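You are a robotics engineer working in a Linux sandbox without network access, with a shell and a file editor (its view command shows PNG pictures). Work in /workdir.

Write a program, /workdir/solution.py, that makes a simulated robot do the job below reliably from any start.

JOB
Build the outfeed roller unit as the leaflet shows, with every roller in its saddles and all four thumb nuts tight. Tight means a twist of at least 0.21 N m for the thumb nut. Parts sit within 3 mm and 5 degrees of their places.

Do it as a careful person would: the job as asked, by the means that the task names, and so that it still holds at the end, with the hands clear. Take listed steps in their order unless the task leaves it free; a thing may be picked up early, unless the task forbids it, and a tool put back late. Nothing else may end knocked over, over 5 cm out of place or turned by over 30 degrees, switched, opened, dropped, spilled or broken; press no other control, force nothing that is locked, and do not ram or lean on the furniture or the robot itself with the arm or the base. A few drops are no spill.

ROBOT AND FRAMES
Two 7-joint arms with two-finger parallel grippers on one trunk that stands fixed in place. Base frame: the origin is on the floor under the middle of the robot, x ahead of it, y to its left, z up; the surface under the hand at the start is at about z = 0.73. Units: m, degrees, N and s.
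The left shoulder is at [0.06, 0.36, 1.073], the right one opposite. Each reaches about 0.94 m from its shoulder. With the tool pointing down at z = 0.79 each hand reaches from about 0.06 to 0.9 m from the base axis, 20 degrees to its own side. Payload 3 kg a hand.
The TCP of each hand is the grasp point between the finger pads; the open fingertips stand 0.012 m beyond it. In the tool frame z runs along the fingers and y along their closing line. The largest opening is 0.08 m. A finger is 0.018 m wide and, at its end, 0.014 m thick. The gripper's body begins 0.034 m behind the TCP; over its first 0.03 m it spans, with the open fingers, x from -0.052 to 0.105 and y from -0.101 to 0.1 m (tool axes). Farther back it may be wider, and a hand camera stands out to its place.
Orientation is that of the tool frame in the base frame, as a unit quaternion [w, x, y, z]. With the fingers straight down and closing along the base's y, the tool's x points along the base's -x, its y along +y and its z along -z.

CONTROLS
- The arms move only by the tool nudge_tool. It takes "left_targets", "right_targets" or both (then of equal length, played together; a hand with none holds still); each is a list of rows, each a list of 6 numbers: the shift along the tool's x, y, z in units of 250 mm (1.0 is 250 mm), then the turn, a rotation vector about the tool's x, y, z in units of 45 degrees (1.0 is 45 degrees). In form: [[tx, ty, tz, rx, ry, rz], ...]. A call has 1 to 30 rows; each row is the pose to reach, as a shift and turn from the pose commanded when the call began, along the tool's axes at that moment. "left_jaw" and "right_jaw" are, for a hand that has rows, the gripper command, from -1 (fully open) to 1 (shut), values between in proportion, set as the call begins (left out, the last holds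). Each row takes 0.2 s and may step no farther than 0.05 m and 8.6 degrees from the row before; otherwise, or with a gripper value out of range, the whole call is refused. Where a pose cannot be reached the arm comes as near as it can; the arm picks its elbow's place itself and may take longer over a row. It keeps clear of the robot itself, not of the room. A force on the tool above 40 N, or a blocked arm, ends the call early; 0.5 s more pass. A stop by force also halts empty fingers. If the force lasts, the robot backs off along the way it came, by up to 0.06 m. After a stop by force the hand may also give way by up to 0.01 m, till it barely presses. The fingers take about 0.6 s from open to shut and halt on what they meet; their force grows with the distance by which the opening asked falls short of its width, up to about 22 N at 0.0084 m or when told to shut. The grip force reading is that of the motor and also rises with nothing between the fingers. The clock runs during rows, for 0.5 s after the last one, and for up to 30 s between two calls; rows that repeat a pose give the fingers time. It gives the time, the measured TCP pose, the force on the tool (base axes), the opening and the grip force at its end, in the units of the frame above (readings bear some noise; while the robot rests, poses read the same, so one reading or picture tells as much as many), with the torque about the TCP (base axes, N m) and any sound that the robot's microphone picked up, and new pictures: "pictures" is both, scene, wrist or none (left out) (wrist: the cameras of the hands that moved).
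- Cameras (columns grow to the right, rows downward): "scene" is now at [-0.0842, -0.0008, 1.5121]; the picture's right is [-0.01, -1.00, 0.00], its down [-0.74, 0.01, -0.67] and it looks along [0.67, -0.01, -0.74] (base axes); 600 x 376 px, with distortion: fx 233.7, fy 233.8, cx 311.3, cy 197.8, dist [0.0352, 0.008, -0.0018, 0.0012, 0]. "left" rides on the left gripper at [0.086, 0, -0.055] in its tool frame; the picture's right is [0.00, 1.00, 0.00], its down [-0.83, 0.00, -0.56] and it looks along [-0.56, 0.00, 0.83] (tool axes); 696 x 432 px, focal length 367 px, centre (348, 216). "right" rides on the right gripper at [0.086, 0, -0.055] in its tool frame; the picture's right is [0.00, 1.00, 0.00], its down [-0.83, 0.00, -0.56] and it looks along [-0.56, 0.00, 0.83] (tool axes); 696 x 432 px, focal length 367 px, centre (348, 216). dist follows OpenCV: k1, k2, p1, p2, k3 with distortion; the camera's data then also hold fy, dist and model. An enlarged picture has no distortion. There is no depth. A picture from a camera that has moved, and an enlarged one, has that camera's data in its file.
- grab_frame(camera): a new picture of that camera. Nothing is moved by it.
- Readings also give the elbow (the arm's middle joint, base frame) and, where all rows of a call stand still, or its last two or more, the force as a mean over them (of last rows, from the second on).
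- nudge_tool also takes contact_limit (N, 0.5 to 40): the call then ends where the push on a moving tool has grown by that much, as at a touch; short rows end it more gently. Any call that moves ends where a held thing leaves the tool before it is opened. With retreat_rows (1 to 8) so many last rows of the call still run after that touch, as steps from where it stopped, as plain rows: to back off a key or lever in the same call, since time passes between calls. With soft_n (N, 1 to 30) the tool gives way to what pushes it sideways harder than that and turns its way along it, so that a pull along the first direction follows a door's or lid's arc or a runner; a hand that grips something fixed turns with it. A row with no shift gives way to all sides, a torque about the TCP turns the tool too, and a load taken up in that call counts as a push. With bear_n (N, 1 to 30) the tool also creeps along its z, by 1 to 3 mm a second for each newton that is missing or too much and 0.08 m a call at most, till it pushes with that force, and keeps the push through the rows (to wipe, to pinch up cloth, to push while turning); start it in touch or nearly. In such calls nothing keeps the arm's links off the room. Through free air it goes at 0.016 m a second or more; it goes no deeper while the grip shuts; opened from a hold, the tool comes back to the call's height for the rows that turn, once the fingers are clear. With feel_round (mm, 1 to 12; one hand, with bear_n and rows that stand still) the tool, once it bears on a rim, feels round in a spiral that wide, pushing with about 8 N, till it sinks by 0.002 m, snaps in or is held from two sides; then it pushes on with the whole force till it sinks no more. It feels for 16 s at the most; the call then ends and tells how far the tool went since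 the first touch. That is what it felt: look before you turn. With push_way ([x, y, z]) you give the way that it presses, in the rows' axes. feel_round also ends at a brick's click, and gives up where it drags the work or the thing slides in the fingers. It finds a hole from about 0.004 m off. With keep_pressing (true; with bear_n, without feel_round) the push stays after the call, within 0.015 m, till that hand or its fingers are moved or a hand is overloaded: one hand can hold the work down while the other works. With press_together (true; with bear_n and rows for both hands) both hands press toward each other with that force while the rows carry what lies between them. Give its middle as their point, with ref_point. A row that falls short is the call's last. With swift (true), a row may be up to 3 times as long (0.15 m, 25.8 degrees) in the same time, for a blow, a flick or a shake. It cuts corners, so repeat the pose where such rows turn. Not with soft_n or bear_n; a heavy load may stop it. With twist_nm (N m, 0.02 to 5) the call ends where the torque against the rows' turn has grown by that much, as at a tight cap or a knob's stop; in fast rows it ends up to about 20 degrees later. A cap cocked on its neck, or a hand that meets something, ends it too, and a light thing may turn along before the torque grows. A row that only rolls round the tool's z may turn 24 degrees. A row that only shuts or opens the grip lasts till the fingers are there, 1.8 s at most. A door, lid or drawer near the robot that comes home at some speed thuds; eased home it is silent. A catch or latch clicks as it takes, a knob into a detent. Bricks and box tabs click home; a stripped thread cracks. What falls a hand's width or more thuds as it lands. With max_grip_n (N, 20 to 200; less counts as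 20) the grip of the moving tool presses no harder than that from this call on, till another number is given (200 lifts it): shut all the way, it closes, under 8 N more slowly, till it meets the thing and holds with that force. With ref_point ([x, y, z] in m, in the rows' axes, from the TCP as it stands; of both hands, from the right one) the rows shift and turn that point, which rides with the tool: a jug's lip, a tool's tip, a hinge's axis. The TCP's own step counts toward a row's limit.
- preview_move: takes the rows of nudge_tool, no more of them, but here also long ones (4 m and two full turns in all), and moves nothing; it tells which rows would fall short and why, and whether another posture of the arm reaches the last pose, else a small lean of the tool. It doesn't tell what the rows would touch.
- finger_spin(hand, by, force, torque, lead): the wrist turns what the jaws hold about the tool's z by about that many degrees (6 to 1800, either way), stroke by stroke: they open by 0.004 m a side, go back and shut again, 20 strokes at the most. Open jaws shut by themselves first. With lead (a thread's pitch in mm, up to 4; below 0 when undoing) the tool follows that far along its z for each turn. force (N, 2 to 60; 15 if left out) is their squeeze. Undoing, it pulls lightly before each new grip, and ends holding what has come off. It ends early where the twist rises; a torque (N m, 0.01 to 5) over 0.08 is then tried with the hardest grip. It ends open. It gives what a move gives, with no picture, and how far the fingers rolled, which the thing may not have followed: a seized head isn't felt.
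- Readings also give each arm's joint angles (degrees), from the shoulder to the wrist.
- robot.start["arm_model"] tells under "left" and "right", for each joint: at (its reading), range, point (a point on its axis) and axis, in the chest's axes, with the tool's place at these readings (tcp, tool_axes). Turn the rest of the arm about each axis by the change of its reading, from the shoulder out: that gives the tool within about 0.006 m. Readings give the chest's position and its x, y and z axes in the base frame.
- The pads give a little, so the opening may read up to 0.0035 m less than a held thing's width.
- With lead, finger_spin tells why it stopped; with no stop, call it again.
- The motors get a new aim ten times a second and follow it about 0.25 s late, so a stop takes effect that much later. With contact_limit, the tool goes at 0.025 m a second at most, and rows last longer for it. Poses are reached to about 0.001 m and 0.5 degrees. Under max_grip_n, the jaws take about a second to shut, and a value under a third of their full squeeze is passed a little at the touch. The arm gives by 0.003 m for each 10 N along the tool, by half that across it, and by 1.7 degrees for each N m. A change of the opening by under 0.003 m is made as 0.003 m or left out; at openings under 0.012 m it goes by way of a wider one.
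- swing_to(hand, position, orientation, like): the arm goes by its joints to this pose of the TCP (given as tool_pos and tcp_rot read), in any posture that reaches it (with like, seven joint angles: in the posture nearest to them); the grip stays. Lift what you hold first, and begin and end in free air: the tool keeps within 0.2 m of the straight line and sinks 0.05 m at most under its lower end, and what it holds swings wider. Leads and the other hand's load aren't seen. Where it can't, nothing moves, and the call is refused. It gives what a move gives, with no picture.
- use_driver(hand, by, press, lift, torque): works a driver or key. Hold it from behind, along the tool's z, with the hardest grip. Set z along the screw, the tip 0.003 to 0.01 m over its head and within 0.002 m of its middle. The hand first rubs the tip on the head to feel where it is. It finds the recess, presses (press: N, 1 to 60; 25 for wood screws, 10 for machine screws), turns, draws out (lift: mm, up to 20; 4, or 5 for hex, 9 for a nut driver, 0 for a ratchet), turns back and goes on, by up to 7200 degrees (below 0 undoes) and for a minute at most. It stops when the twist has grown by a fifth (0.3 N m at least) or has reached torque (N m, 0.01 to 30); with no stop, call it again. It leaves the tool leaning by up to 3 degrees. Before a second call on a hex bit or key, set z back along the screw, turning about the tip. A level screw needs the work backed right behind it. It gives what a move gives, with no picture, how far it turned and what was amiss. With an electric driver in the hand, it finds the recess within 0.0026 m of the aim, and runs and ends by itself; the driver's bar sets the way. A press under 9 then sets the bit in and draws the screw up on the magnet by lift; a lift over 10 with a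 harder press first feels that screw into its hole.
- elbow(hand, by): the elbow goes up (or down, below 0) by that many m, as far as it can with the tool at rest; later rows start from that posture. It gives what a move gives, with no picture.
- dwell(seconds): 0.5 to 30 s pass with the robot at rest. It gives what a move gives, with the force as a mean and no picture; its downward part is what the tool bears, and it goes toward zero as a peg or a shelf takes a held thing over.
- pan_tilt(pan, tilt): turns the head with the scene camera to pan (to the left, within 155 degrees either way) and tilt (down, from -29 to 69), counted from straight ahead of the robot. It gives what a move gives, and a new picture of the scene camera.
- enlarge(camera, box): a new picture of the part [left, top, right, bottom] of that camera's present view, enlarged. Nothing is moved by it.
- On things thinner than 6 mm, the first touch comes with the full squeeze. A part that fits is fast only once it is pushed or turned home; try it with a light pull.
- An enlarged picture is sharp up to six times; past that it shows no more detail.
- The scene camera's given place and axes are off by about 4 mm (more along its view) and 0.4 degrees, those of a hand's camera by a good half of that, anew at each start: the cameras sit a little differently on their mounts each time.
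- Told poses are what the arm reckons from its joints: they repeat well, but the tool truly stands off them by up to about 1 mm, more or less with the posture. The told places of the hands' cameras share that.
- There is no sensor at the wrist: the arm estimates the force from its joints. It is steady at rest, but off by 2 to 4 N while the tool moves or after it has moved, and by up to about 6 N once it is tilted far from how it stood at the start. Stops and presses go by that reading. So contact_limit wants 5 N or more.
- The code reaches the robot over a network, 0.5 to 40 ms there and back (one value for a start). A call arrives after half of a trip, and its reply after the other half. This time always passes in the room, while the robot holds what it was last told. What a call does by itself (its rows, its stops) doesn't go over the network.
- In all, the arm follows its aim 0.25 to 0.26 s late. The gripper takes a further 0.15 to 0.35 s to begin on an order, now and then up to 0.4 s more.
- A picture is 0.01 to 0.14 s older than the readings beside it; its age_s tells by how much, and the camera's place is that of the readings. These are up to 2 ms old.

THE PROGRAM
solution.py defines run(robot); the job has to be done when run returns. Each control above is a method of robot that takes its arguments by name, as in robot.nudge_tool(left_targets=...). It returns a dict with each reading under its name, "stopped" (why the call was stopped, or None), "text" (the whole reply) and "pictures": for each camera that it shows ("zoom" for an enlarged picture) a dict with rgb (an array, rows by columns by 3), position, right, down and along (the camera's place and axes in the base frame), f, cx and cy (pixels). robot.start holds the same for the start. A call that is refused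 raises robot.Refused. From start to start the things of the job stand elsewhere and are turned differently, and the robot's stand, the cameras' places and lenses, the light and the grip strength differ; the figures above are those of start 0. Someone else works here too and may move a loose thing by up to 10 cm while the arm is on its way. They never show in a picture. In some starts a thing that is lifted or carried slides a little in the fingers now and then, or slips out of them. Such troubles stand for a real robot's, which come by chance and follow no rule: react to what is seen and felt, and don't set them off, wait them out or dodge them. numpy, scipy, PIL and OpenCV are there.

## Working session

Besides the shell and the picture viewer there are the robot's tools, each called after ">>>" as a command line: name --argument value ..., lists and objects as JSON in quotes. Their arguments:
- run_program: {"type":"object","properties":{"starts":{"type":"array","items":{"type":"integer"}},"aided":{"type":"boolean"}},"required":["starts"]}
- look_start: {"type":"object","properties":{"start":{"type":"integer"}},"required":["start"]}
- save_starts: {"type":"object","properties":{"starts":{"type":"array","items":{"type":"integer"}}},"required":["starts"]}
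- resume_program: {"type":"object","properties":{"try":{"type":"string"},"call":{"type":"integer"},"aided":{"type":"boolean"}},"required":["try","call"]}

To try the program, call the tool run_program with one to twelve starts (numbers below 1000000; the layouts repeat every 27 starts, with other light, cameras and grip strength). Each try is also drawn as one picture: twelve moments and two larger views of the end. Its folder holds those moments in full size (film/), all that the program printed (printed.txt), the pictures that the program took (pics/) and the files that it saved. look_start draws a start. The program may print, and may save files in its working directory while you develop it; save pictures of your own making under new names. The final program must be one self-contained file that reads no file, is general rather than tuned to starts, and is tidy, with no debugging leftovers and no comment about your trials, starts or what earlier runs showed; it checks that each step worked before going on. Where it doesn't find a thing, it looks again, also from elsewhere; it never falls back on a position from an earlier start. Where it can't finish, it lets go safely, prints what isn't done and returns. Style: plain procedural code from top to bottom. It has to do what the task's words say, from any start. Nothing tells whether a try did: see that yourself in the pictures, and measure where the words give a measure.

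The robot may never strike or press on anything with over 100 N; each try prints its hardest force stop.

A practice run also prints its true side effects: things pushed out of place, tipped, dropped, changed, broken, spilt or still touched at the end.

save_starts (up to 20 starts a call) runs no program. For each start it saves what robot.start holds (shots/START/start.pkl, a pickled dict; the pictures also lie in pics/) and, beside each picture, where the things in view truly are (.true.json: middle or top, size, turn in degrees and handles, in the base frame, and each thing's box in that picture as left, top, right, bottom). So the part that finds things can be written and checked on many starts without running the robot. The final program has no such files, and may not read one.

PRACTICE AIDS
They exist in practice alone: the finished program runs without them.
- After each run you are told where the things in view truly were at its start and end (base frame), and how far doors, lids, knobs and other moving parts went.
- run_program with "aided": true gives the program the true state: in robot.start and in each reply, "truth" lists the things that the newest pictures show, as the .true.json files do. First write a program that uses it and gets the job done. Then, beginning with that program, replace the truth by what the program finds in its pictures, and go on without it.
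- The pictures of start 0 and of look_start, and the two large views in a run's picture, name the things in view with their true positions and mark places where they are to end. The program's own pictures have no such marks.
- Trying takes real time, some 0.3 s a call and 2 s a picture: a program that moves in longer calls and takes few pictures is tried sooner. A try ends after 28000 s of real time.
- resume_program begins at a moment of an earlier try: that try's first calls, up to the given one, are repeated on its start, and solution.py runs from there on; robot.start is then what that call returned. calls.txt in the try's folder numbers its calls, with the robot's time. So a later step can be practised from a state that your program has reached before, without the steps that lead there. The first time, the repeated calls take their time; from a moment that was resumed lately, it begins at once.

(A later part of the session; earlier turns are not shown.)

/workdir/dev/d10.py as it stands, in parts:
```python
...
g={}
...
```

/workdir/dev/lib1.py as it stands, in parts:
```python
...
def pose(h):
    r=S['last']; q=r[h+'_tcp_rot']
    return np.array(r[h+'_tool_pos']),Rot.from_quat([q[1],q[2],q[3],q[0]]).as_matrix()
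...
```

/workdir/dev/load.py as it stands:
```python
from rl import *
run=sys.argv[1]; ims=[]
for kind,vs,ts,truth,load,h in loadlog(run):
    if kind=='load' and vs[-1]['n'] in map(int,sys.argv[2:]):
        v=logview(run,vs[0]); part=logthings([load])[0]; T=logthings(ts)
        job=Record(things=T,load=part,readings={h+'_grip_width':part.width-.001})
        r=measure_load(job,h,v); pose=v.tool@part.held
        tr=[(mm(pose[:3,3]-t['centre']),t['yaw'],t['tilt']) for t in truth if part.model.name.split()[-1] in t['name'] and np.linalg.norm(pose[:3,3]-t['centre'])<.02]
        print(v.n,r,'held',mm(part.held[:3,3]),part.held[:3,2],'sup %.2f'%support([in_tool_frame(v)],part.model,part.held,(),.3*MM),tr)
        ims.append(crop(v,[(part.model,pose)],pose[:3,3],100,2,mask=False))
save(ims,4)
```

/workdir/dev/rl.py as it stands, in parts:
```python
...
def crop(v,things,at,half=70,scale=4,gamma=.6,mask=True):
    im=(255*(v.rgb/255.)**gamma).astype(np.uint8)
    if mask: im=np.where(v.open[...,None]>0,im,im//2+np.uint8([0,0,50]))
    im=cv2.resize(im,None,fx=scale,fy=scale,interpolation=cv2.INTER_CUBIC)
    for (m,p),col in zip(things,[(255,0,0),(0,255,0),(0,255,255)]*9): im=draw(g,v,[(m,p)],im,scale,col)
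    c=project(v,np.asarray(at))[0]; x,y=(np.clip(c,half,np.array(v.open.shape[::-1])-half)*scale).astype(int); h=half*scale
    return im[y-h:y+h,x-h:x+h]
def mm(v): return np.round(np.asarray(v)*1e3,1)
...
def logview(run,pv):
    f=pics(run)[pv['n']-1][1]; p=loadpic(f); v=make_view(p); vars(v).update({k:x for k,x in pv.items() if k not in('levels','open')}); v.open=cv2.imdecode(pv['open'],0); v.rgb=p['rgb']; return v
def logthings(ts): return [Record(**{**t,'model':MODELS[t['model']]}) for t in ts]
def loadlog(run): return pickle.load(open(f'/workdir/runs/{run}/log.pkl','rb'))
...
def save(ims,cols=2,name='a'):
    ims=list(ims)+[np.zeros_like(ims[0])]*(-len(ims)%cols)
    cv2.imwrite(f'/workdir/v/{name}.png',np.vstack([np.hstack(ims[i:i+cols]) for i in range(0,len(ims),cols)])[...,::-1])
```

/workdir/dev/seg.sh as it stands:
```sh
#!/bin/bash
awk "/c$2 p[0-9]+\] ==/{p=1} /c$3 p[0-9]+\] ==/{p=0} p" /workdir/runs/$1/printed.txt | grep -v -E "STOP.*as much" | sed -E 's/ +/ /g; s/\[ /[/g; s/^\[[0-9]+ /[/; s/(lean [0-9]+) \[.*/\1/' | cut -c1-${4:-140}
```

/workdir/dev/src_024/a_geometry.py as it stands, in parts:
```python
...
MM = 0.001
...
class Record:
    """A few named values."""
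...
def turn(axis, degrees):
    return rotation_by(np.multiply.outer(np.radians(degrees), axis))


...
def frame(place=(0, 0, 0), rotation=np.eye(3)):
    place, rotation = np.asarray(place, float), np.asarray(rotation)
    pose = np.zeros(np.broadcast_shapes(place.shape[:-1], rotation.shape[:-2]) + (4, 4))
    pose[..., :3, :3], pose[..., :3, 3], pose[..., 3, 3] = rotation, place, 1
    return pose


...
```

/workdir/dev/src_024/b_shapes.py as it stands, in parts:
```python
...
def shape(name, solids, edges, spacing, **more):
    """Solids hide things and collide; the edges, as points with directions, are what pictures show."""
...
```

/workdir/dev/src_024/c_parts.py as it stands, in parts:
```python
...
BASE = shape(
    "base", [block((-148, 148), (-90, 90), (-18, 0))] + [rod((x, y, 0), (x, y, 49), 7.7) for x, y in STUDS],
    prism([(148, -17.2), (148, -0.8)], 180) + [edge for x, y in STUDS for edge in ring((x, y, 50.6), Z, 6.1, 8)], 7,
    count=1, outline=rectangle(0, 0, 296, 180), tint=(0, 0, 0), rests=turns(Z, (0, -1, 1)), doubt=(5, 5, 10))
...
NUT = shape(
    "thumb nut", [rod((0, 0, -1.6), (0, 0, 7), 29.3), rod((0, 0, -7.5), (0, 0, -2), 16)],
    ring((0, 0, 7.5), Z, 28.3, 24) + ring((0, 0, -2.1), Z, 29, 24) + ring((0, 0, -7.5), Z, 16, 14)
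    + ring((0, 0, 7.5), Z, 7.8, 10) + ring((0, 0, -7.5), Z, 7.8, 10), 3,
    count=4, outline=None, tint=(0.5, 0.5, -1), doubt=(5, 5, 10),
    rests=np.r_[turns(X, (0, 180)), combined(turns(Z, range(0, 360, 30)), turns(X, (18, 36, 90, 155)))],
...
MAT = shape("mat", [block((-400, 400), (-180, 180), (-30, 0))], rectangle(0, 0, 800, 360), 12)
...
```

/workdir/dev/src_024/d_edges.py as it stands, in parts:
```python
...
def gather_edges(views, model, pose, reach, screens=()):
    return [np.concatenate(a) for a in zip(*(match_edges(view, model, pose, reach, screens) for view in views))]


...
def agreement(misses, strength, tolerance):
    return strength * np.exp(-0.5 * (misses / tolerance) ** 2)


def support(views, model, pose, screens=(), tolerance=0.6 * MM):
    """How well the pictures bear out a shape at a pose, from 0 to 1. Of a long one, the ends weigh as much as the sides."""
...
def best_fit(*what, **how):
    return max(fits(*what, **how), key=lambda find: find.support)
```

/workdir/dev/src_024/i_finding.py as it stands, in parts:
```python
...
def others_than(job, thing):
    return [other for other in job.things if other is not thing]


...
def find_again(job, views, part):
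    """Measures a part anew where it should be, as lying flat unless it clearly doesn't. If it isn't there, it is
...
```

```bash
cd /workdir && awk '/c853 p[0-9]+\] ==/{p=1} p' runs/025_start30/printed.txt | sed -E 's/ +/ /g; s/\[ /[/g' | cut -c1-210 | sed -n '12,52p'; sed -n '895,927p' runs/025_start30/calls.txt | cut -c1-100 | tr '\n' ';'
```

```text
[1276 c874 p308] move right False err [-0.8 0.2 1. ] [0.1 -0.3 0. ] goal [643 -218 823] lean 1 [11.1, 29.9, 2.5, 116.6, -0.7, 32.9, -66.4]
[1276 c874 p308] pushed [0.8 0.3 0.3]
[1276 c875 p309] load True w27.4 sup 0.65 d [-0.4 -0. -0.1] [-0. 2.5 0. ]
[1276 c875 p309] insert True
[1276 c876 p309] spin 1100.0 7
[1342 c876 p309] joints [11.1, 29.9, 2.5, 116.6, -0.7, 32.9, -66.4] [38.1, 33.1, -24.1, 116.3, 23.2, 34.0, 118.6]
[1346 c882 p311] unit True [-0. -0.1 -0.1] [0.0, 0.0, -0.05]
[1346 c882 p311] found True seat 1 sup 0.80 moved [0.9 0.6 0.2] 
[1355 c885 p311] move right True err [0.2 -0.3 0.4] [0. 0. -0.] goal [643 -217 821] lean 0 [12.6, 30.6, 1.1, 115.8, -1.1, 33.6, -90.6]
[1355 c886 p311] spin 1127.0 8
[1433 c886 p311] joints [12.6, 30.6, 1.1, 115.8, -1.1, 33.6, -90.6] [30.5, 32.3, -16.7, 115.6, 16.2, 34.1, 87.5]
[1437 c891 p313] unit True [-0.2 0.5 0.2] [-0.01, -0.0, -0.12]
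[1437 c891 p313] found True seat 1 sup 0.79 moved [-0.2 -1.8 -5.9] 
[1446 c894 p313] move right True err [-0.3 0.1 -0. ] [0. 0. 0.2] goal [643 -218 815] lean 0 [11.9, 31.2, 1.7, 116.0, -1.6, 32.8, -90.5]
[1446 c895 p313] STOP finger_spin the twist at the wrist rose to the torque asked for
[1446 c895 p313] spin 47.0 2
[1461 c895 p313] joints [11.9, 31.2, 1.7, 116.0, -1.6, 32.8, -90.5] [21.7, 31.4, -7.8, 116.1, 7.7, 32.8, -40.2]
[1464 c900 p315] unit True [-0.7 -0.5 -0.5] [0.01, 0.0, -0.12]
[1464 c900 p315] found True seat 1 sup 0.71 moved [-0.2 0.1 3. ] 
[1470 c903 p315] move right True err [-0.5 -0.2 0.3] [0.3 0. 0.1] goal [641 -218 817] lean 0 [11.9, 30.7, 1.6, 116.5, -0.9, 32.7, -91.0]
[1470 c904 p315] spin 413.0 9
[1535 c904 p315] joints [11.9, 30.7, 1.6, 116.5, -0.9, 32.7, -91.0] [78.7, 75.5, -75.9, 110.6, 80.7, 71.9, 119.8]
[1536 c905 p315] move right False err [0. 0. -40.] [0. 0. 0.] goal [639 -218 859] lean 0 [78.7, 75.5, -75.9, 110.6, 80.7, 71.9, 119.8]
[1537 c906 p315] move right False err [0. 0. -40.] [0. 0. 0.] goal [639 -218 859] lean 0 [78.7, 75.5, -75.9, 110.6, 80.7, 71.9, 119.8]
[1538 c908 p316] move right False err [0.3 -52.6 -79.9] [0. 0. 0.] goal [639 -165 899] lean 0 [78.7, 75.5, -75.9, 110.6, 80.7, 71.9, 119.8]
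[1538 c909 p317] unit True [-0.5 -0.8 -0.2] [-0.01, -0.0, -0.51]
[1538 c909 p317] found True seat 1 sup 0.79 moved [0. 0.6 -1.9] 
[1539 c910 p317] move right False err [0. 0. -79.5] [0. 0. 0.] goal [639 -218 899] lean 0 [78.7, 75.5, -75.9, 110.6, 80.7, 71.9, 119.8]
[1540 c911 p317] move right False err [0. 0. -79.5] [0. 0. 0.] goal [639 -218 899] lean 0 [78.7, 75.5, -75.9, 110.6, 80.7, 71.9, 119.8]
[1541 c912 p317] move right False err [61. 59.3 -98.5] [-0. -0. -31.2] goal [578 -277 918] lean 0 [78.7, 75.5, -75.9, 110.6, 80.7, 71.9, 119.8]
[1542 c913 p317] move right False err [0. 0. -79.5] [0. 0. 0.] goal [639 -218 899] lean 0 [78.7, 75.5, -75.9, 110.6, 80.7, 71.9, 119.8]
[1542 c914 p317] move right False err [61. 59.3 -98.5] [-0. -0. -31.2] goal [578 -277 918] lean 0 [78.7, 75.5, -75.9, 110.6, 80.7, 71.9, 119.8]
[1543 c915 p317] move right False err [0. 0. -79.5] [0. 0. 0.] goal [639 -218 899] lean 0 [78.7, 75.5, -75.9, 110.6, 80.7, 71.9, 119.8]
[1544 c916 p317] move right False err [61. 59.3 -98.5] [-0. -0. -31.2] goal [578 -277 918] lean 0 [78.7, 75.5, -75.9, 110.6, 80.7, 71.9, 119.8]
[1544 c917 p317] move right False err [0. 0. -79.5] [0. 0. 0.] goal [639 -218 899] lean 0 [78.7, 75.5, -75.9, 110.6, 80.7, 71.9, 119.8]
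[1545 c918 p317] move right False err [61. 59.3 -98.5] [-0. -0. -31.2] goal [578 -277 918] lean 0 [78.7, 75.5, -75.9, 110.6, 80.7, 71.9, 119.8]
Traceback (most recent call last):
 File "solution.py", line 1716, in w
 try: return f(*a, **k)
 ~^^^^^^^^^
 File "solution.py", line 1578, in build
895 1461.4 s finger_spin;896 1462.3 s nudge_tool;897 1463.3 s nudge_tool;898 1463.3 s grab_frame;899 1464.7 s nudge_tool;900 1464.7 s grab_frame;901 1467.2 s swing_to;902 1468.3 s nudge_tool;903 1470.0 s nudge_tool;904 1535.9 s finger_spin;905 1536.6 s nudge_tool;906 1537.9 s nudge_tool;907 1537.9 s grab_frame;908 1538.6 s nudge_tool;909 1538.7 s grab_frame;910 1539.9 s nudge_tool;911 1540.7 s nudge_tool;912 1541.4 s nudge_tool;913 1542.1 s nudge_tool;914 1542.8 s nudge_tool;915 1543.5 s nudge_tool;916 1544.2 s nudge_tool;917 1544.9 s nudge_tool;918 1545.7 s nudge_tool;919 1546.4 s nudge_tool;920 1547.1 s nudge_tool;921 1547.8 s nudge_tool;922 1548.5 s nudge_tool;923 1549.2 s nudge_tool;924 1550.0 s nudge_tool;925 1550.7 s nudge_tool;926 1551.4 s nudge_tool;
```

```bash
cd /workdir && cat > dev/flip.py <<'EOF'
from rl import *
ims=[]
for run in sys.argv[1:]:
  for kind,vs,ts,truth,k,h in loadlog(run):
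    if kind=='again' and ts[k]['model']=='thumb nut':
        T=logthings(ts); part=T[k]
        if part.pose[2,3]>.79: continue
        V=[logview(run,p) for p in vs]
        job=Record(things=T,base=[t for t in T if t.model is BASE][0],floor=[t for t in T if t.model is MAT][0].pose[2,3]-.009); others=others_than(job,part)
        g['spot']=lambda *a:None
        r=find_again(job,V,part)
        if not r or part.pose[2,2]>.95: continue
        P=part.pose; F=P@frame((0,0,.0054),turn(X,180))
        f=best_fit(V,NUT,[F],others,reaches=(2,1.2,.8,.6))
        def tot(p):
            _,_,m,s,_=gather_edges(V,NUT,p,.9*MM,others); return '%.2f (%d/%d)'%(support(V,NUT,p,others),agreement(m,s,.6*MM).sum(),len(m))
        print(run,vs[-1]['n'],mm(P[:3,3]),'up %.1f'%P[2,2],tot(P),'flipped',mm(f.pose[:3,3]),'%.1f'%f.pose[2,2],tot(f.pose))
        if abs(P[2,2])<.9: ims+=[crop(V[-1],[(NUT,P)],P[:3,3],70,2),crop(V[-1],[(NUT,f.pose)],P[:3,3],70,2)]
save(ims,6)
EOF
./py dev/flip.py 024_start29 025_start29 025_start32
```

```text
024_start29 279 [ 910.4 -282.   743.9] up -0.0 0.72 (76/106) flipped [ 905.8 -281.4  743.7] 0.1 0.67 (92/137)
024_start29 282 [ 615.4 -181.7  746.2] up -1.0 0.74 (97/132) flipped [ 615.4 -181.6  741.1] 1.0 0.64 (67/105)
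024_start29 284 [ 615.2 -181.4  747.1] up -1.0 0.66 (81/124) flipped [ 615.4 -181.3  739.5] 1.0 0.67 (57/86)
025_start29 274 [ 910.7 -281.8  743.7] up -0.0 0.73 (76/105) flipped [ 905.4 -281.4  744. ] 0.0 0.70 (96/137)
025_start29 277 [ 617.8 -172.8  745.8] up -1.0 0.75 (98/132) flipped [ 617.7 -173.   740.8] 1.0 0.61 (64/105)
025_start29 279 [ 619.6 -173.3  742.4] up -1.0 0.68 (70/104) flipped [ 618.9 -173.7  739.2] 1.0 0.70 (64/93)
025_start29 281 [ 618.4 -173.3  746.2] up -1.0 0.76 (100/133) flipped [ 618.2 -173.2  741. ] 1.0 0.63 (65/105)
025_start29 292 [ 596.2 -153.   744.6] up -1.0 0.67 (71/106) flipped [ 596.  -152.8  739.2] 1.0 0.70 (64/92)
025_start29 294 [ 595.1 -152.6  742.2] up -1.0 0.60 (62/104) flipped [ 594.9 -152.2  738.8] 1.0 0.67 (58/88)
025_start29 296 [ 593.9 -152.9  746.4] up -1.0 0.73 (96/132) flipped [ 594.7 -153.   741.2] 1.0 0.61 (65/106)
025_start29 299 [ 577.1 -173.5  746.2] up -1.0 0.75 (98/132) flipped [ 577.2 -173.9  740.7] 1.0 0.65 (67/105)
025_start29 309 [ 578.6 -175.   746.7] up -1.0 0.74 (93/126) flipped [ 578.6 -174.9  741.5] 1.0 0.77 (79/103)
025_start29 320 [ 555.2 -191.1  744. ] up -1.0 0.66 (70/106) flipped [ 555.5 -190.7  738.8] 1.0 0.74 (64/87)
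025_start29 322 [ 555.3 -190.5  742.5] up -1.0 0.68 (70/104) flipped [ 555.1 -190.7  738.4] 1.0 0.74 (62/84)
025_start29 324 [ 556.9 -189.3  749.8] up 0.9 0.56 (58/104) flipped [ 555.8 -190.8  753.9] -0.9 0.53 (66/127)
025_start29 327 [ 597.9 -168.   746.5] up -1.0 0.70 (96/137) flipped [ 598.1 -167.3  740.5] 1.0 0.66 (69/105)
025_start29 337 [ 596.7 -168.   745.2] up -1.0 0.74 (98/133) flipped [ 596.8 -167.9  740. ] 1.0 0.64 (66/104)
025_start29 348 [603.  344.2 745.8] up -1.0 0.71 (93/131) flipped [602.9 344.3 740.6] 1.0 0.63 (66/106)
025_start29 350 [602.9 344.6 746. ] up -1.0 0.75 (98/132) flipped [602.8 344.5 740.8] 1.0 0.65 (69/106)
025_start29 362 [555.  349.7 743.2] up -1.0 0.58 (60/104) flipped [554.8 349.6 738.6] 1.0 0.67 (55/82)
025_start29 364 [555.7 349.8 743.6] up -1.0 0.66 (70/106) flipped [556.1 349.4 738.6] 1.0 0.70 (47/68)
025_start29 366 [554.9 349.  745.8] up -1.0 0.72 (95/132) flipped [555.1 349.1 741.1] 1.0 0.69 (72/106)
025_start29 377 [553.3 349.7 746.1] up -1.0 0.74 (98/133) flipped [553.2 350.  741. ] 1.0 0.65 (68/106)
025_start29 380 [623.9 331.2 752.9] up 0.0 0.71 (98/138) flipped [619.3 329.4 752.6] 0.0 0.68 (71/105)
025_start29 382 [624.2 331.3 753.3] up -0.0 0.74 (77/105) flipped [619.4 329.9 753.2] 0.1 0.61 (84/138)
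025_start29 385 [625.3 331.1 752.6] up -0.0 0.73 (76/104) flipped [620.1 329.7 752.9] 0.1 0.59 (81/138)
025_start29 387 [625.3 331.5 753.7] up 0.0 0.70 (82/118) flipped [620.3 329.7 754.2] -0.0 0.57 (64/112)
025_start32 274 [ 851.4 -136.   740.5] up 0.9 0.72 (64/89) flipped [ 852.4 -136.1  742.6] -0.9 0.56 (61/110)
025_start32 284 [844.3 -97.7 744.5] up -0.7 0.69 (95/138) flipped [841.8 -97.5 741.2] 0.8 0.61 (59/98)
025_start32 287 [ 622.3 -156.5  752.8] up -0.0 0.68 (72/106) flipped [ 627.3 -157.   753. ] 0.0 0.67 (91/137)
025_start32 289 [ 628.1 -157.1  753. ] up 0.0 0.68 (93/137) flipped [ 623.5 -156.8  753.1] -0.1 0.67 (70/105)
025_start32 292 [ 554.7 -161.4  752.8] up -0.0 0.70 (77/110) flipped [ 550.1 -163.1  752.9] 0.1 0.54 (71/132)
025_start32 294 [ 555.  -160.8  751.5] up 0.0 0.66 (76/116) flipped [ 549.4 -162.9  752.7] -0.1 0.56 (64/117)
025_start32 303 [ 531.7 -167.7  746.6] up -1.0 0.74 (93/127) flipped [ 531.7 -167.6  741.4] 1.0 0.65 (64/99)
```

View /workdir/v/a.png

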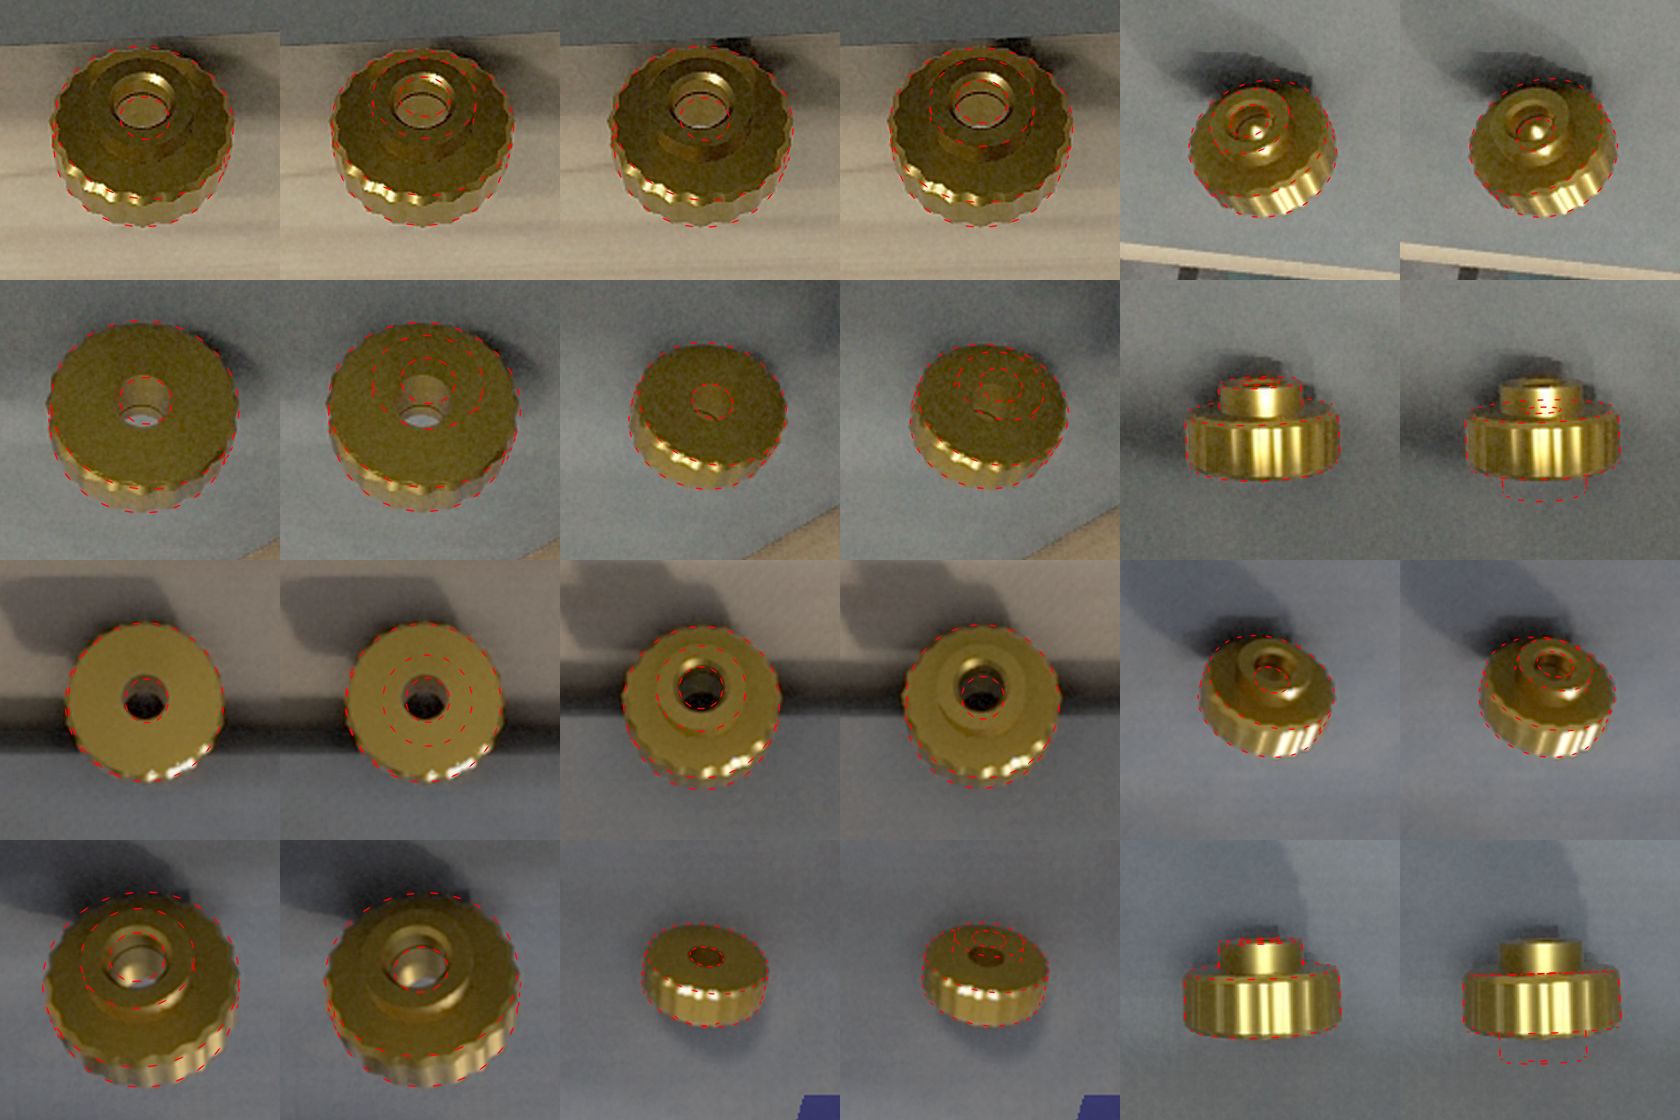

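```bash
cd /workdir && dev/seg.sh 025_start30 116 260 220 | head -50; ./py dev/load.py 025_start30 74 79 88; cp v/a.png v/a1.png;  ./py dev/why.py 025_start30 73 76 78 87; python3 - <<'EOF'
import cv2,numpy as np
a=cv2.imread('/workdir/v/a1.png'); b=cv2.imread('/workdir/v/a.png')
W=max(a.shape[1],b.shape[1]); cv2.imwrite('/workdir/v/b.png',np.vstack([np.pad(i,((0,0),(0,W-i.shape[1]),(0,0))) for i in (a,b)]))
EOF
```

```text
[c116 p71] == side rail try 0 at [922 -180 744] up [-0. 1. 0.] real 454
[c124 p73] found True seat None sup 0.77 moved [-0.6 -1.7 -1.4] terr [-1.4 -0.8 -0.3]
[c124 p73] grip right c36.4 w32+25 lean 38 held [-20. -128. 5.8]
[c128 p73] move right True err [0.2 -0.2 0.6] [-0. 0.1 0. ] goal [933 -309 759] lean 38
[c130 p73] take True
[c131 p74] load True w31.4 sup 0.48 d [-0.1 -0. -0.1] [-0. 0.9 0. ]
[c131 p74] noseat [-20.2 -128. 6.1] [41.6 41.7 82.8]
[c131 p74] insert False
[c132 p74] move right True err [0.5 -3.1 -0.8] [0.4 -0.1 -0.1] goal [933 -309 1151] lean 38
[c132 p74] REFUSED swing_to it found no way there; nothing moved [0.6 0.1 1.1] [33. 40. 0. 46. 0. 117. 42.] [3.7, 47.2, -0.5, 50.1, -2.6, 44.9, -175.3]
[c137 p74] move right True err [0.3 0.4 1.6] [-0.1 0.1 -0.2] goal [554 50 767] lean 28
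[c143 p76] found True seat None sup 0.73 moved [1.3 0. -2.4] terr [0.7 0.3 0. ]
[c143 p76] set_down None
[c143 p76] == side rail try 1 at [579 -75 752] up [0. -1. -0.] real 488
[c151 p78] found True seat None sup 0.72 moved [-0.3 -0.9 0.6] terr [0.5 -0.7 0.6]
[c151 p78] grip left c15.4 w32+25 lean 38 held [11.1 -128. 18.5]
[c153 p78] move left True err [-0.2 -0.4 -0.2] [0.2 -0.3 0.3] goal [567 -205 760] lean 38
[c155 p78] take True
[c156 p79] load True w31.7 sup 0.67 d [0. -0. -0.] [-0. 0.2 0. ]
[c156 p79] noseat [11.4 -128. 18.5] [-95.7 -95.7 47.4]
[c156 p79] insert False
[c157 p79] STOP nudge_tool stopped in row 4 (left hand): the held thing left the tool; the commanded pose is now the measured one
[c157 p79] SOUND ['heard: thud']
[c157 p79] move left False err [0.6 -0.5 -183.1] [0.1 0. -0.1] goal [567 -205 1153] lean 38
[c157 p79] set_down None
[c182 p85] added side rail [578 -77 752] 0.61 terr [-0. -0.4 0. ]
[c182 p85] search_near None
[c182 p85] == side rail try 0 at [578 -77 752] up [0. -1. -0.] real 540
[c190 p87] found True seat None sup 0.66 moved [0.2 -1.1 1.3] terr [0.2 -1.5 1.3]
[c190 p87] grip left c15.4 w32+25 lean 38 held [11.1 -128. 18.5]
[c192 p87] move left True err [-0.6 -0.3 0.2] [-0. 0.1 -0.2] goal [564 -207 761] lean 38
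[c194 p87] take True
[c195 p88] load True w31.7 sup 0.71 d [0. 0. -0.1] [0. 0. 0.]
[c195 p88] noseat [11.7 -128. 18.7] [-95.8 -95.8 47.3]
[c195 p88] insert False
[c198 p88] STOP nudge_tool stopped in row 4 (left hand): the held thing left the tool; the commanded pose is now the measured one
[c198 p88] SOUND ['heard: thud']
[c198 p88] move left False err [0.8 -0.3 222.2] [-0.2 -0.2 0.1] goal [592 29 801] lean 30
[c198 p88] set_down None
[c223 p94] search_near None
[c298 p142] added side rail [587 -99 757] 0.54 terr [0.8 -1. 1.4]
[c298 p142] search None
[c298 p142] == side rail try 0 at [587 -99 757] up [-0. -0. 1.] real 720
[c305 p144] found True seat None sup 0.69 moved [-0.8 -0.4 -0.2] terr [0.1 -1.4 1.1]
[c305 p144] grip right c2.7 w26+17 lean 7 held [-0.8 -0. 2.1]
[c307 p144] move right True err [0.2 -0.7 0.3] [-0.2 -0.2 0.1] goal [587 -100 759] lean 7
[c309 p144] take True
[c310 p145] load True w25.7 sup 0.71 d [-1.4 0. 0.8] [-0. -0.5 -0. ]
[c314 p146] load True w25.7 sup 0.77 d [-0.1 0. 0. ] [-0. -0.1 -0. ]
[c314 p146] unit True [-1.4 -0.7 0. ] [0.0, -0.0, 0.02]
74 True held [ -20.2 -128.     6.1] [0.8 0.  0.6] sup 0.48 [(array([-0.5, -0.3, -0.3]), 90.0, 90)]
79 True held [  11.4 -128.    18.5] [-0.8  -0.   -0.61] sup 0.67 [(array([-0.9, -0.8,  1.2]), -87.0, 90)]
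88 True held [  11.7 -128.    18.7] [-0.79 -0.   -0.61] sup 0.71 [(array([-0.7, -1. ,  0.1]), -88.0, 90)]
73 True [ 922.2 -180.1  744.1] [ 921.6 -181.8  742.7] [0. 1. 0.] sup 0.77 [0.81, 0.79] possible True floor 729.2 [([0.923, -0.181, 0.743], 90.0, 90)]
76 True [578.4 -75.8 754.4] [579.7 -75.7 752. ] [ 0. -1. -0.] sup 0.73 [0.75, 0.73] possible True floor 729.2 [([0.644, -0.09, 0.774], -90.0, 0), ([0.579, -0.076, 0.752], -87.0, 90)]
78 True [579.7 -75.7 752. ] [579.5 -76.7 752.6] [-0. -1. -0.] sup 0.72 [0.75, 0.72] possible True floor 729.2 [([0.644, -0.09, 0.774], -90.0, 0), ([0.579, -0.076, 0.752], -87.0, 90)]
87 True [578.  -77.4 752. ] [578.2 -78.5 753.3] [-0. -1. -0.] sup 0.66 [0.72, 0.73] possible True floor 729.2 [([0.644, -0.09, 0.774], -90.0, 0), ([0.578, -0.077, 0.752], -87.0, 90)]
```

View /workdir/v/b.png

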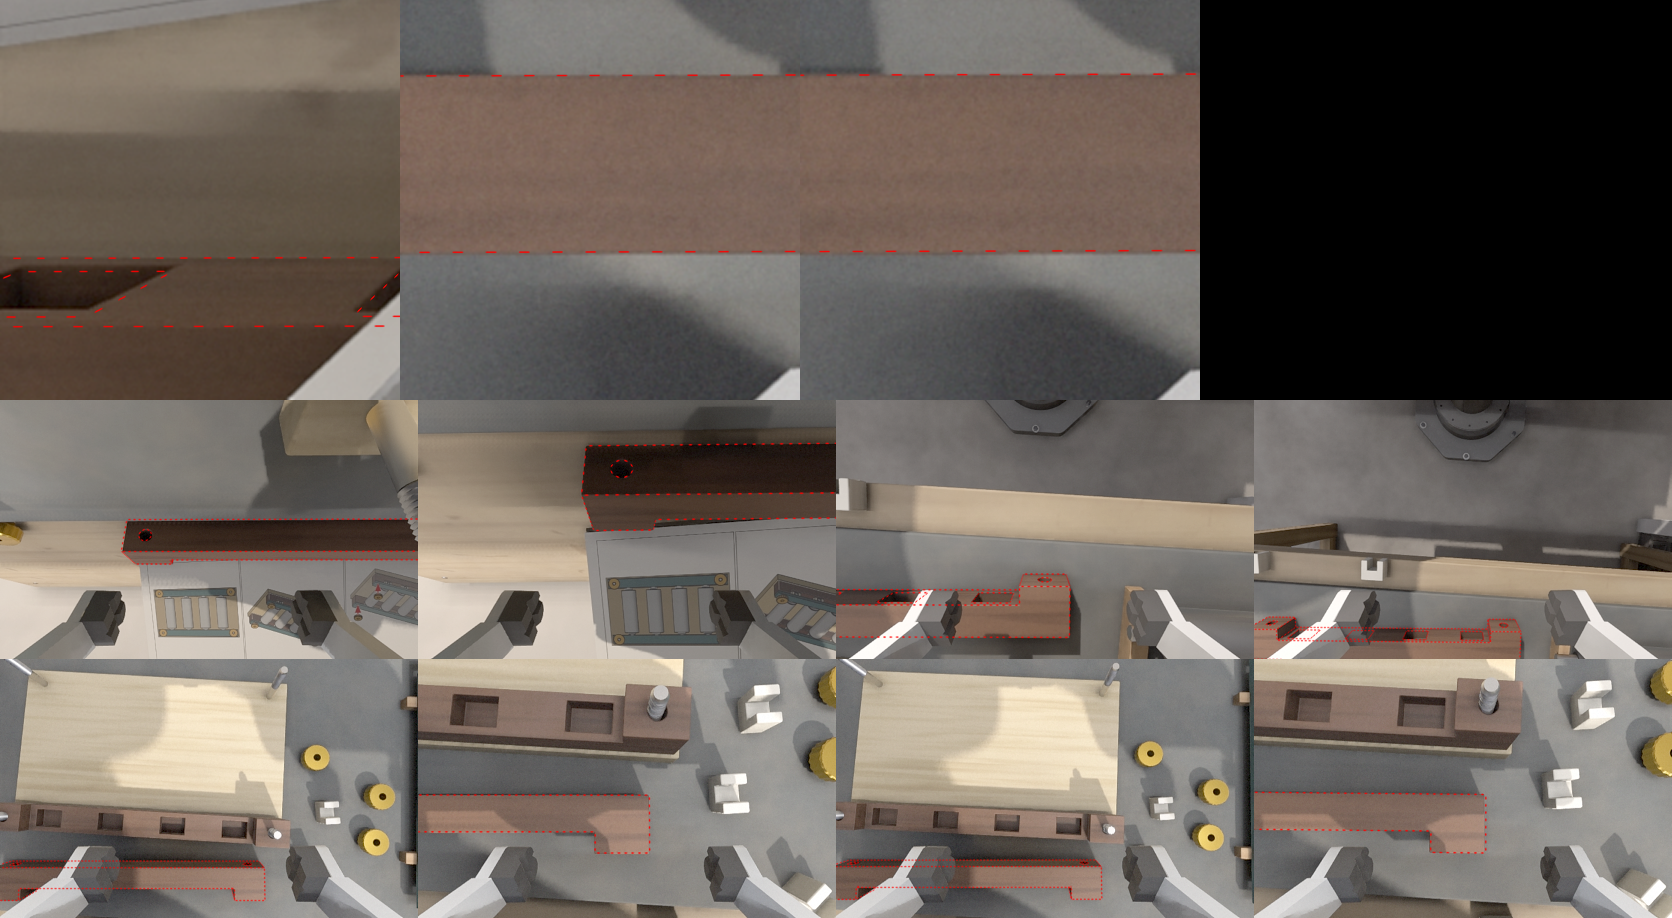

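```bash
cd /workdir && dev/seg.sh 025_start37 318 361 200 | tail -14;  dev/seg.sh 025_start39 88 117 200 | tail -9; ./py dev/why.py 025_start37 140 142 144; cp v/a.png v/a1.png;  ./py dev/why.py 025_start39 70 124 149; python3 - <<'EOF'
import cv2,numpy as np
a=cv2.imread('/workdir/v/a1.png'); b=cv2.imread('/workdir/v/a.png')
W=max(a.shape[1],b.shape[1]); cv2.imwrite('/workdir/v/b.png',np.vstack([np.pad(i,((0,0),(0,W-i.shape[1]),(0,0))) for i in (a,b)]))
EOF
```

```text
[c337 p137] move right True err [0.5 -0.4 0.6] [-0.2 -0.1 -0.3] goal [792 -132 791] lean 0
[c337 p137] pushed [0.7 -0.1 0.3]
[c338 p138] load True w15.5 sup 0.39 d [0.1 -0.1 0. ] [0. 0.1 -0. ]
[c338 p138] insert True
[c344 p140] unit True [0.1 -0.1 0.4] [0.0, 0.02, -0.12]
[c344 p140] found True seat None sup 0.83 moved [-0.1 0.1 -0.4] terr [0.2 -0. 0.1]
[c344 p140] == saddle try 1 at [793 -133 780] up [-0. 0. -1.] real 459
[c350 p142] found True seat None sup 0.75 moved [-0.3 -0.8 0.3] terr [-0.1 -0.8 0.4]
[c350 p142] grip right c33.0 w16+25 lean 37 held [0. -0. 15.]
[c352 p142] move right True err [0.1 0. 0.4] [0.2 -0. 0.1] goal [792 -142 792] lean 37
[c355 p142] take False
[c355 p142] == saddle try 2 at [792 -133 780] up [-0. -0. -1.] real 471
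[c361 p144] found True seat 0 sup 0.74 moved [0. 0.9 0.2] terr [-0.1 0.1 0.6]
[c361 p144] take False (look)
[c107 p68] load True w25.7 sup 0.78 d [0.1 0. 0. ] [-0. -0.2 0. ]
[c107 p68] ends [-49.4 -47.4]
[c107 p68] insert True
[c109 p68] move left True err [0.3 0.3 -2.6] [0. 0. 0.] goal [545 9 816] lean 0
[c113 p70] unit True [0.1 -0. 0. ] [-0.01, -0.01, 0.04]
[c113 p70] found True seat None sup 0.85 moved [-0.1 0. 0.6] terr [0.1 -0.2 1.3]
[c113 p70] == side rail try 1 at [545 8 775] up [0. -0. 1.] real 401
[c117 p72] found True seat 1 sup 0.49 moved [-0.2 0.2 -3.2] terr [-0.1 -0. -1.9]
[c117 p72] take False (look)
140 True [ 793.3 -133.1  780.6] [ 793.2 -133.   780.1] [-0.  0. -1.] sup 0.83 [0.71, 0.69] possible True floor 730.0 [([0.793, -0.071, 0.78], -90.0, 0), ([0.793, -0.133, 0.78], -91.0, 0)]
142 True [ 793.2 -133.   780.1] [ 792.9 -133.8  780.4] [-0. -0. -1.] sup 0.75 [0.58, 0.48] possible True floor 730.0 [([0.793, -0.071, 0.78], -90.0, 0), ([0.793, -0.133, 0.78], -91.0, 0)]
144 True [ 792.9 -133.8  780.4] [ 792.9 -132.9  780.6] [-0.  0.  1.] sup 0.74 [0.5, 0.73] possible True floor 730.0 [([0.793, -0.071, 0.78], -90.0, 0), ([0.793, -0.133, 0.78], -90.0, 0)]
70 True [545.1   8.7 774.7] [545.1   8.8 775.3] [ 0. -0.  1.] sup 0.85 [0.86, 0.87] possible True floor 728.2 [([0.545, 0.009, 0.774], -90.0, 0)]
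124 False [410.7 362.2 742.3] [410.7 362.2 742.3] [-0.88 -0.47  0.04] sup 0.19 [0.12, 0.12] possible True floor 728.4 []
149 True [ 536.5 -326.1  760.6] [ 543.3 -338.7  758.8] [-0.84 -0.55  0.01] sup 0.68 [0.2, 0.68] possible True floor 729.4 [([0.455, -0.409, 0.741], -161.0, 0), ([0.644, -0.4, 0.746], 138.0, 30)]
```

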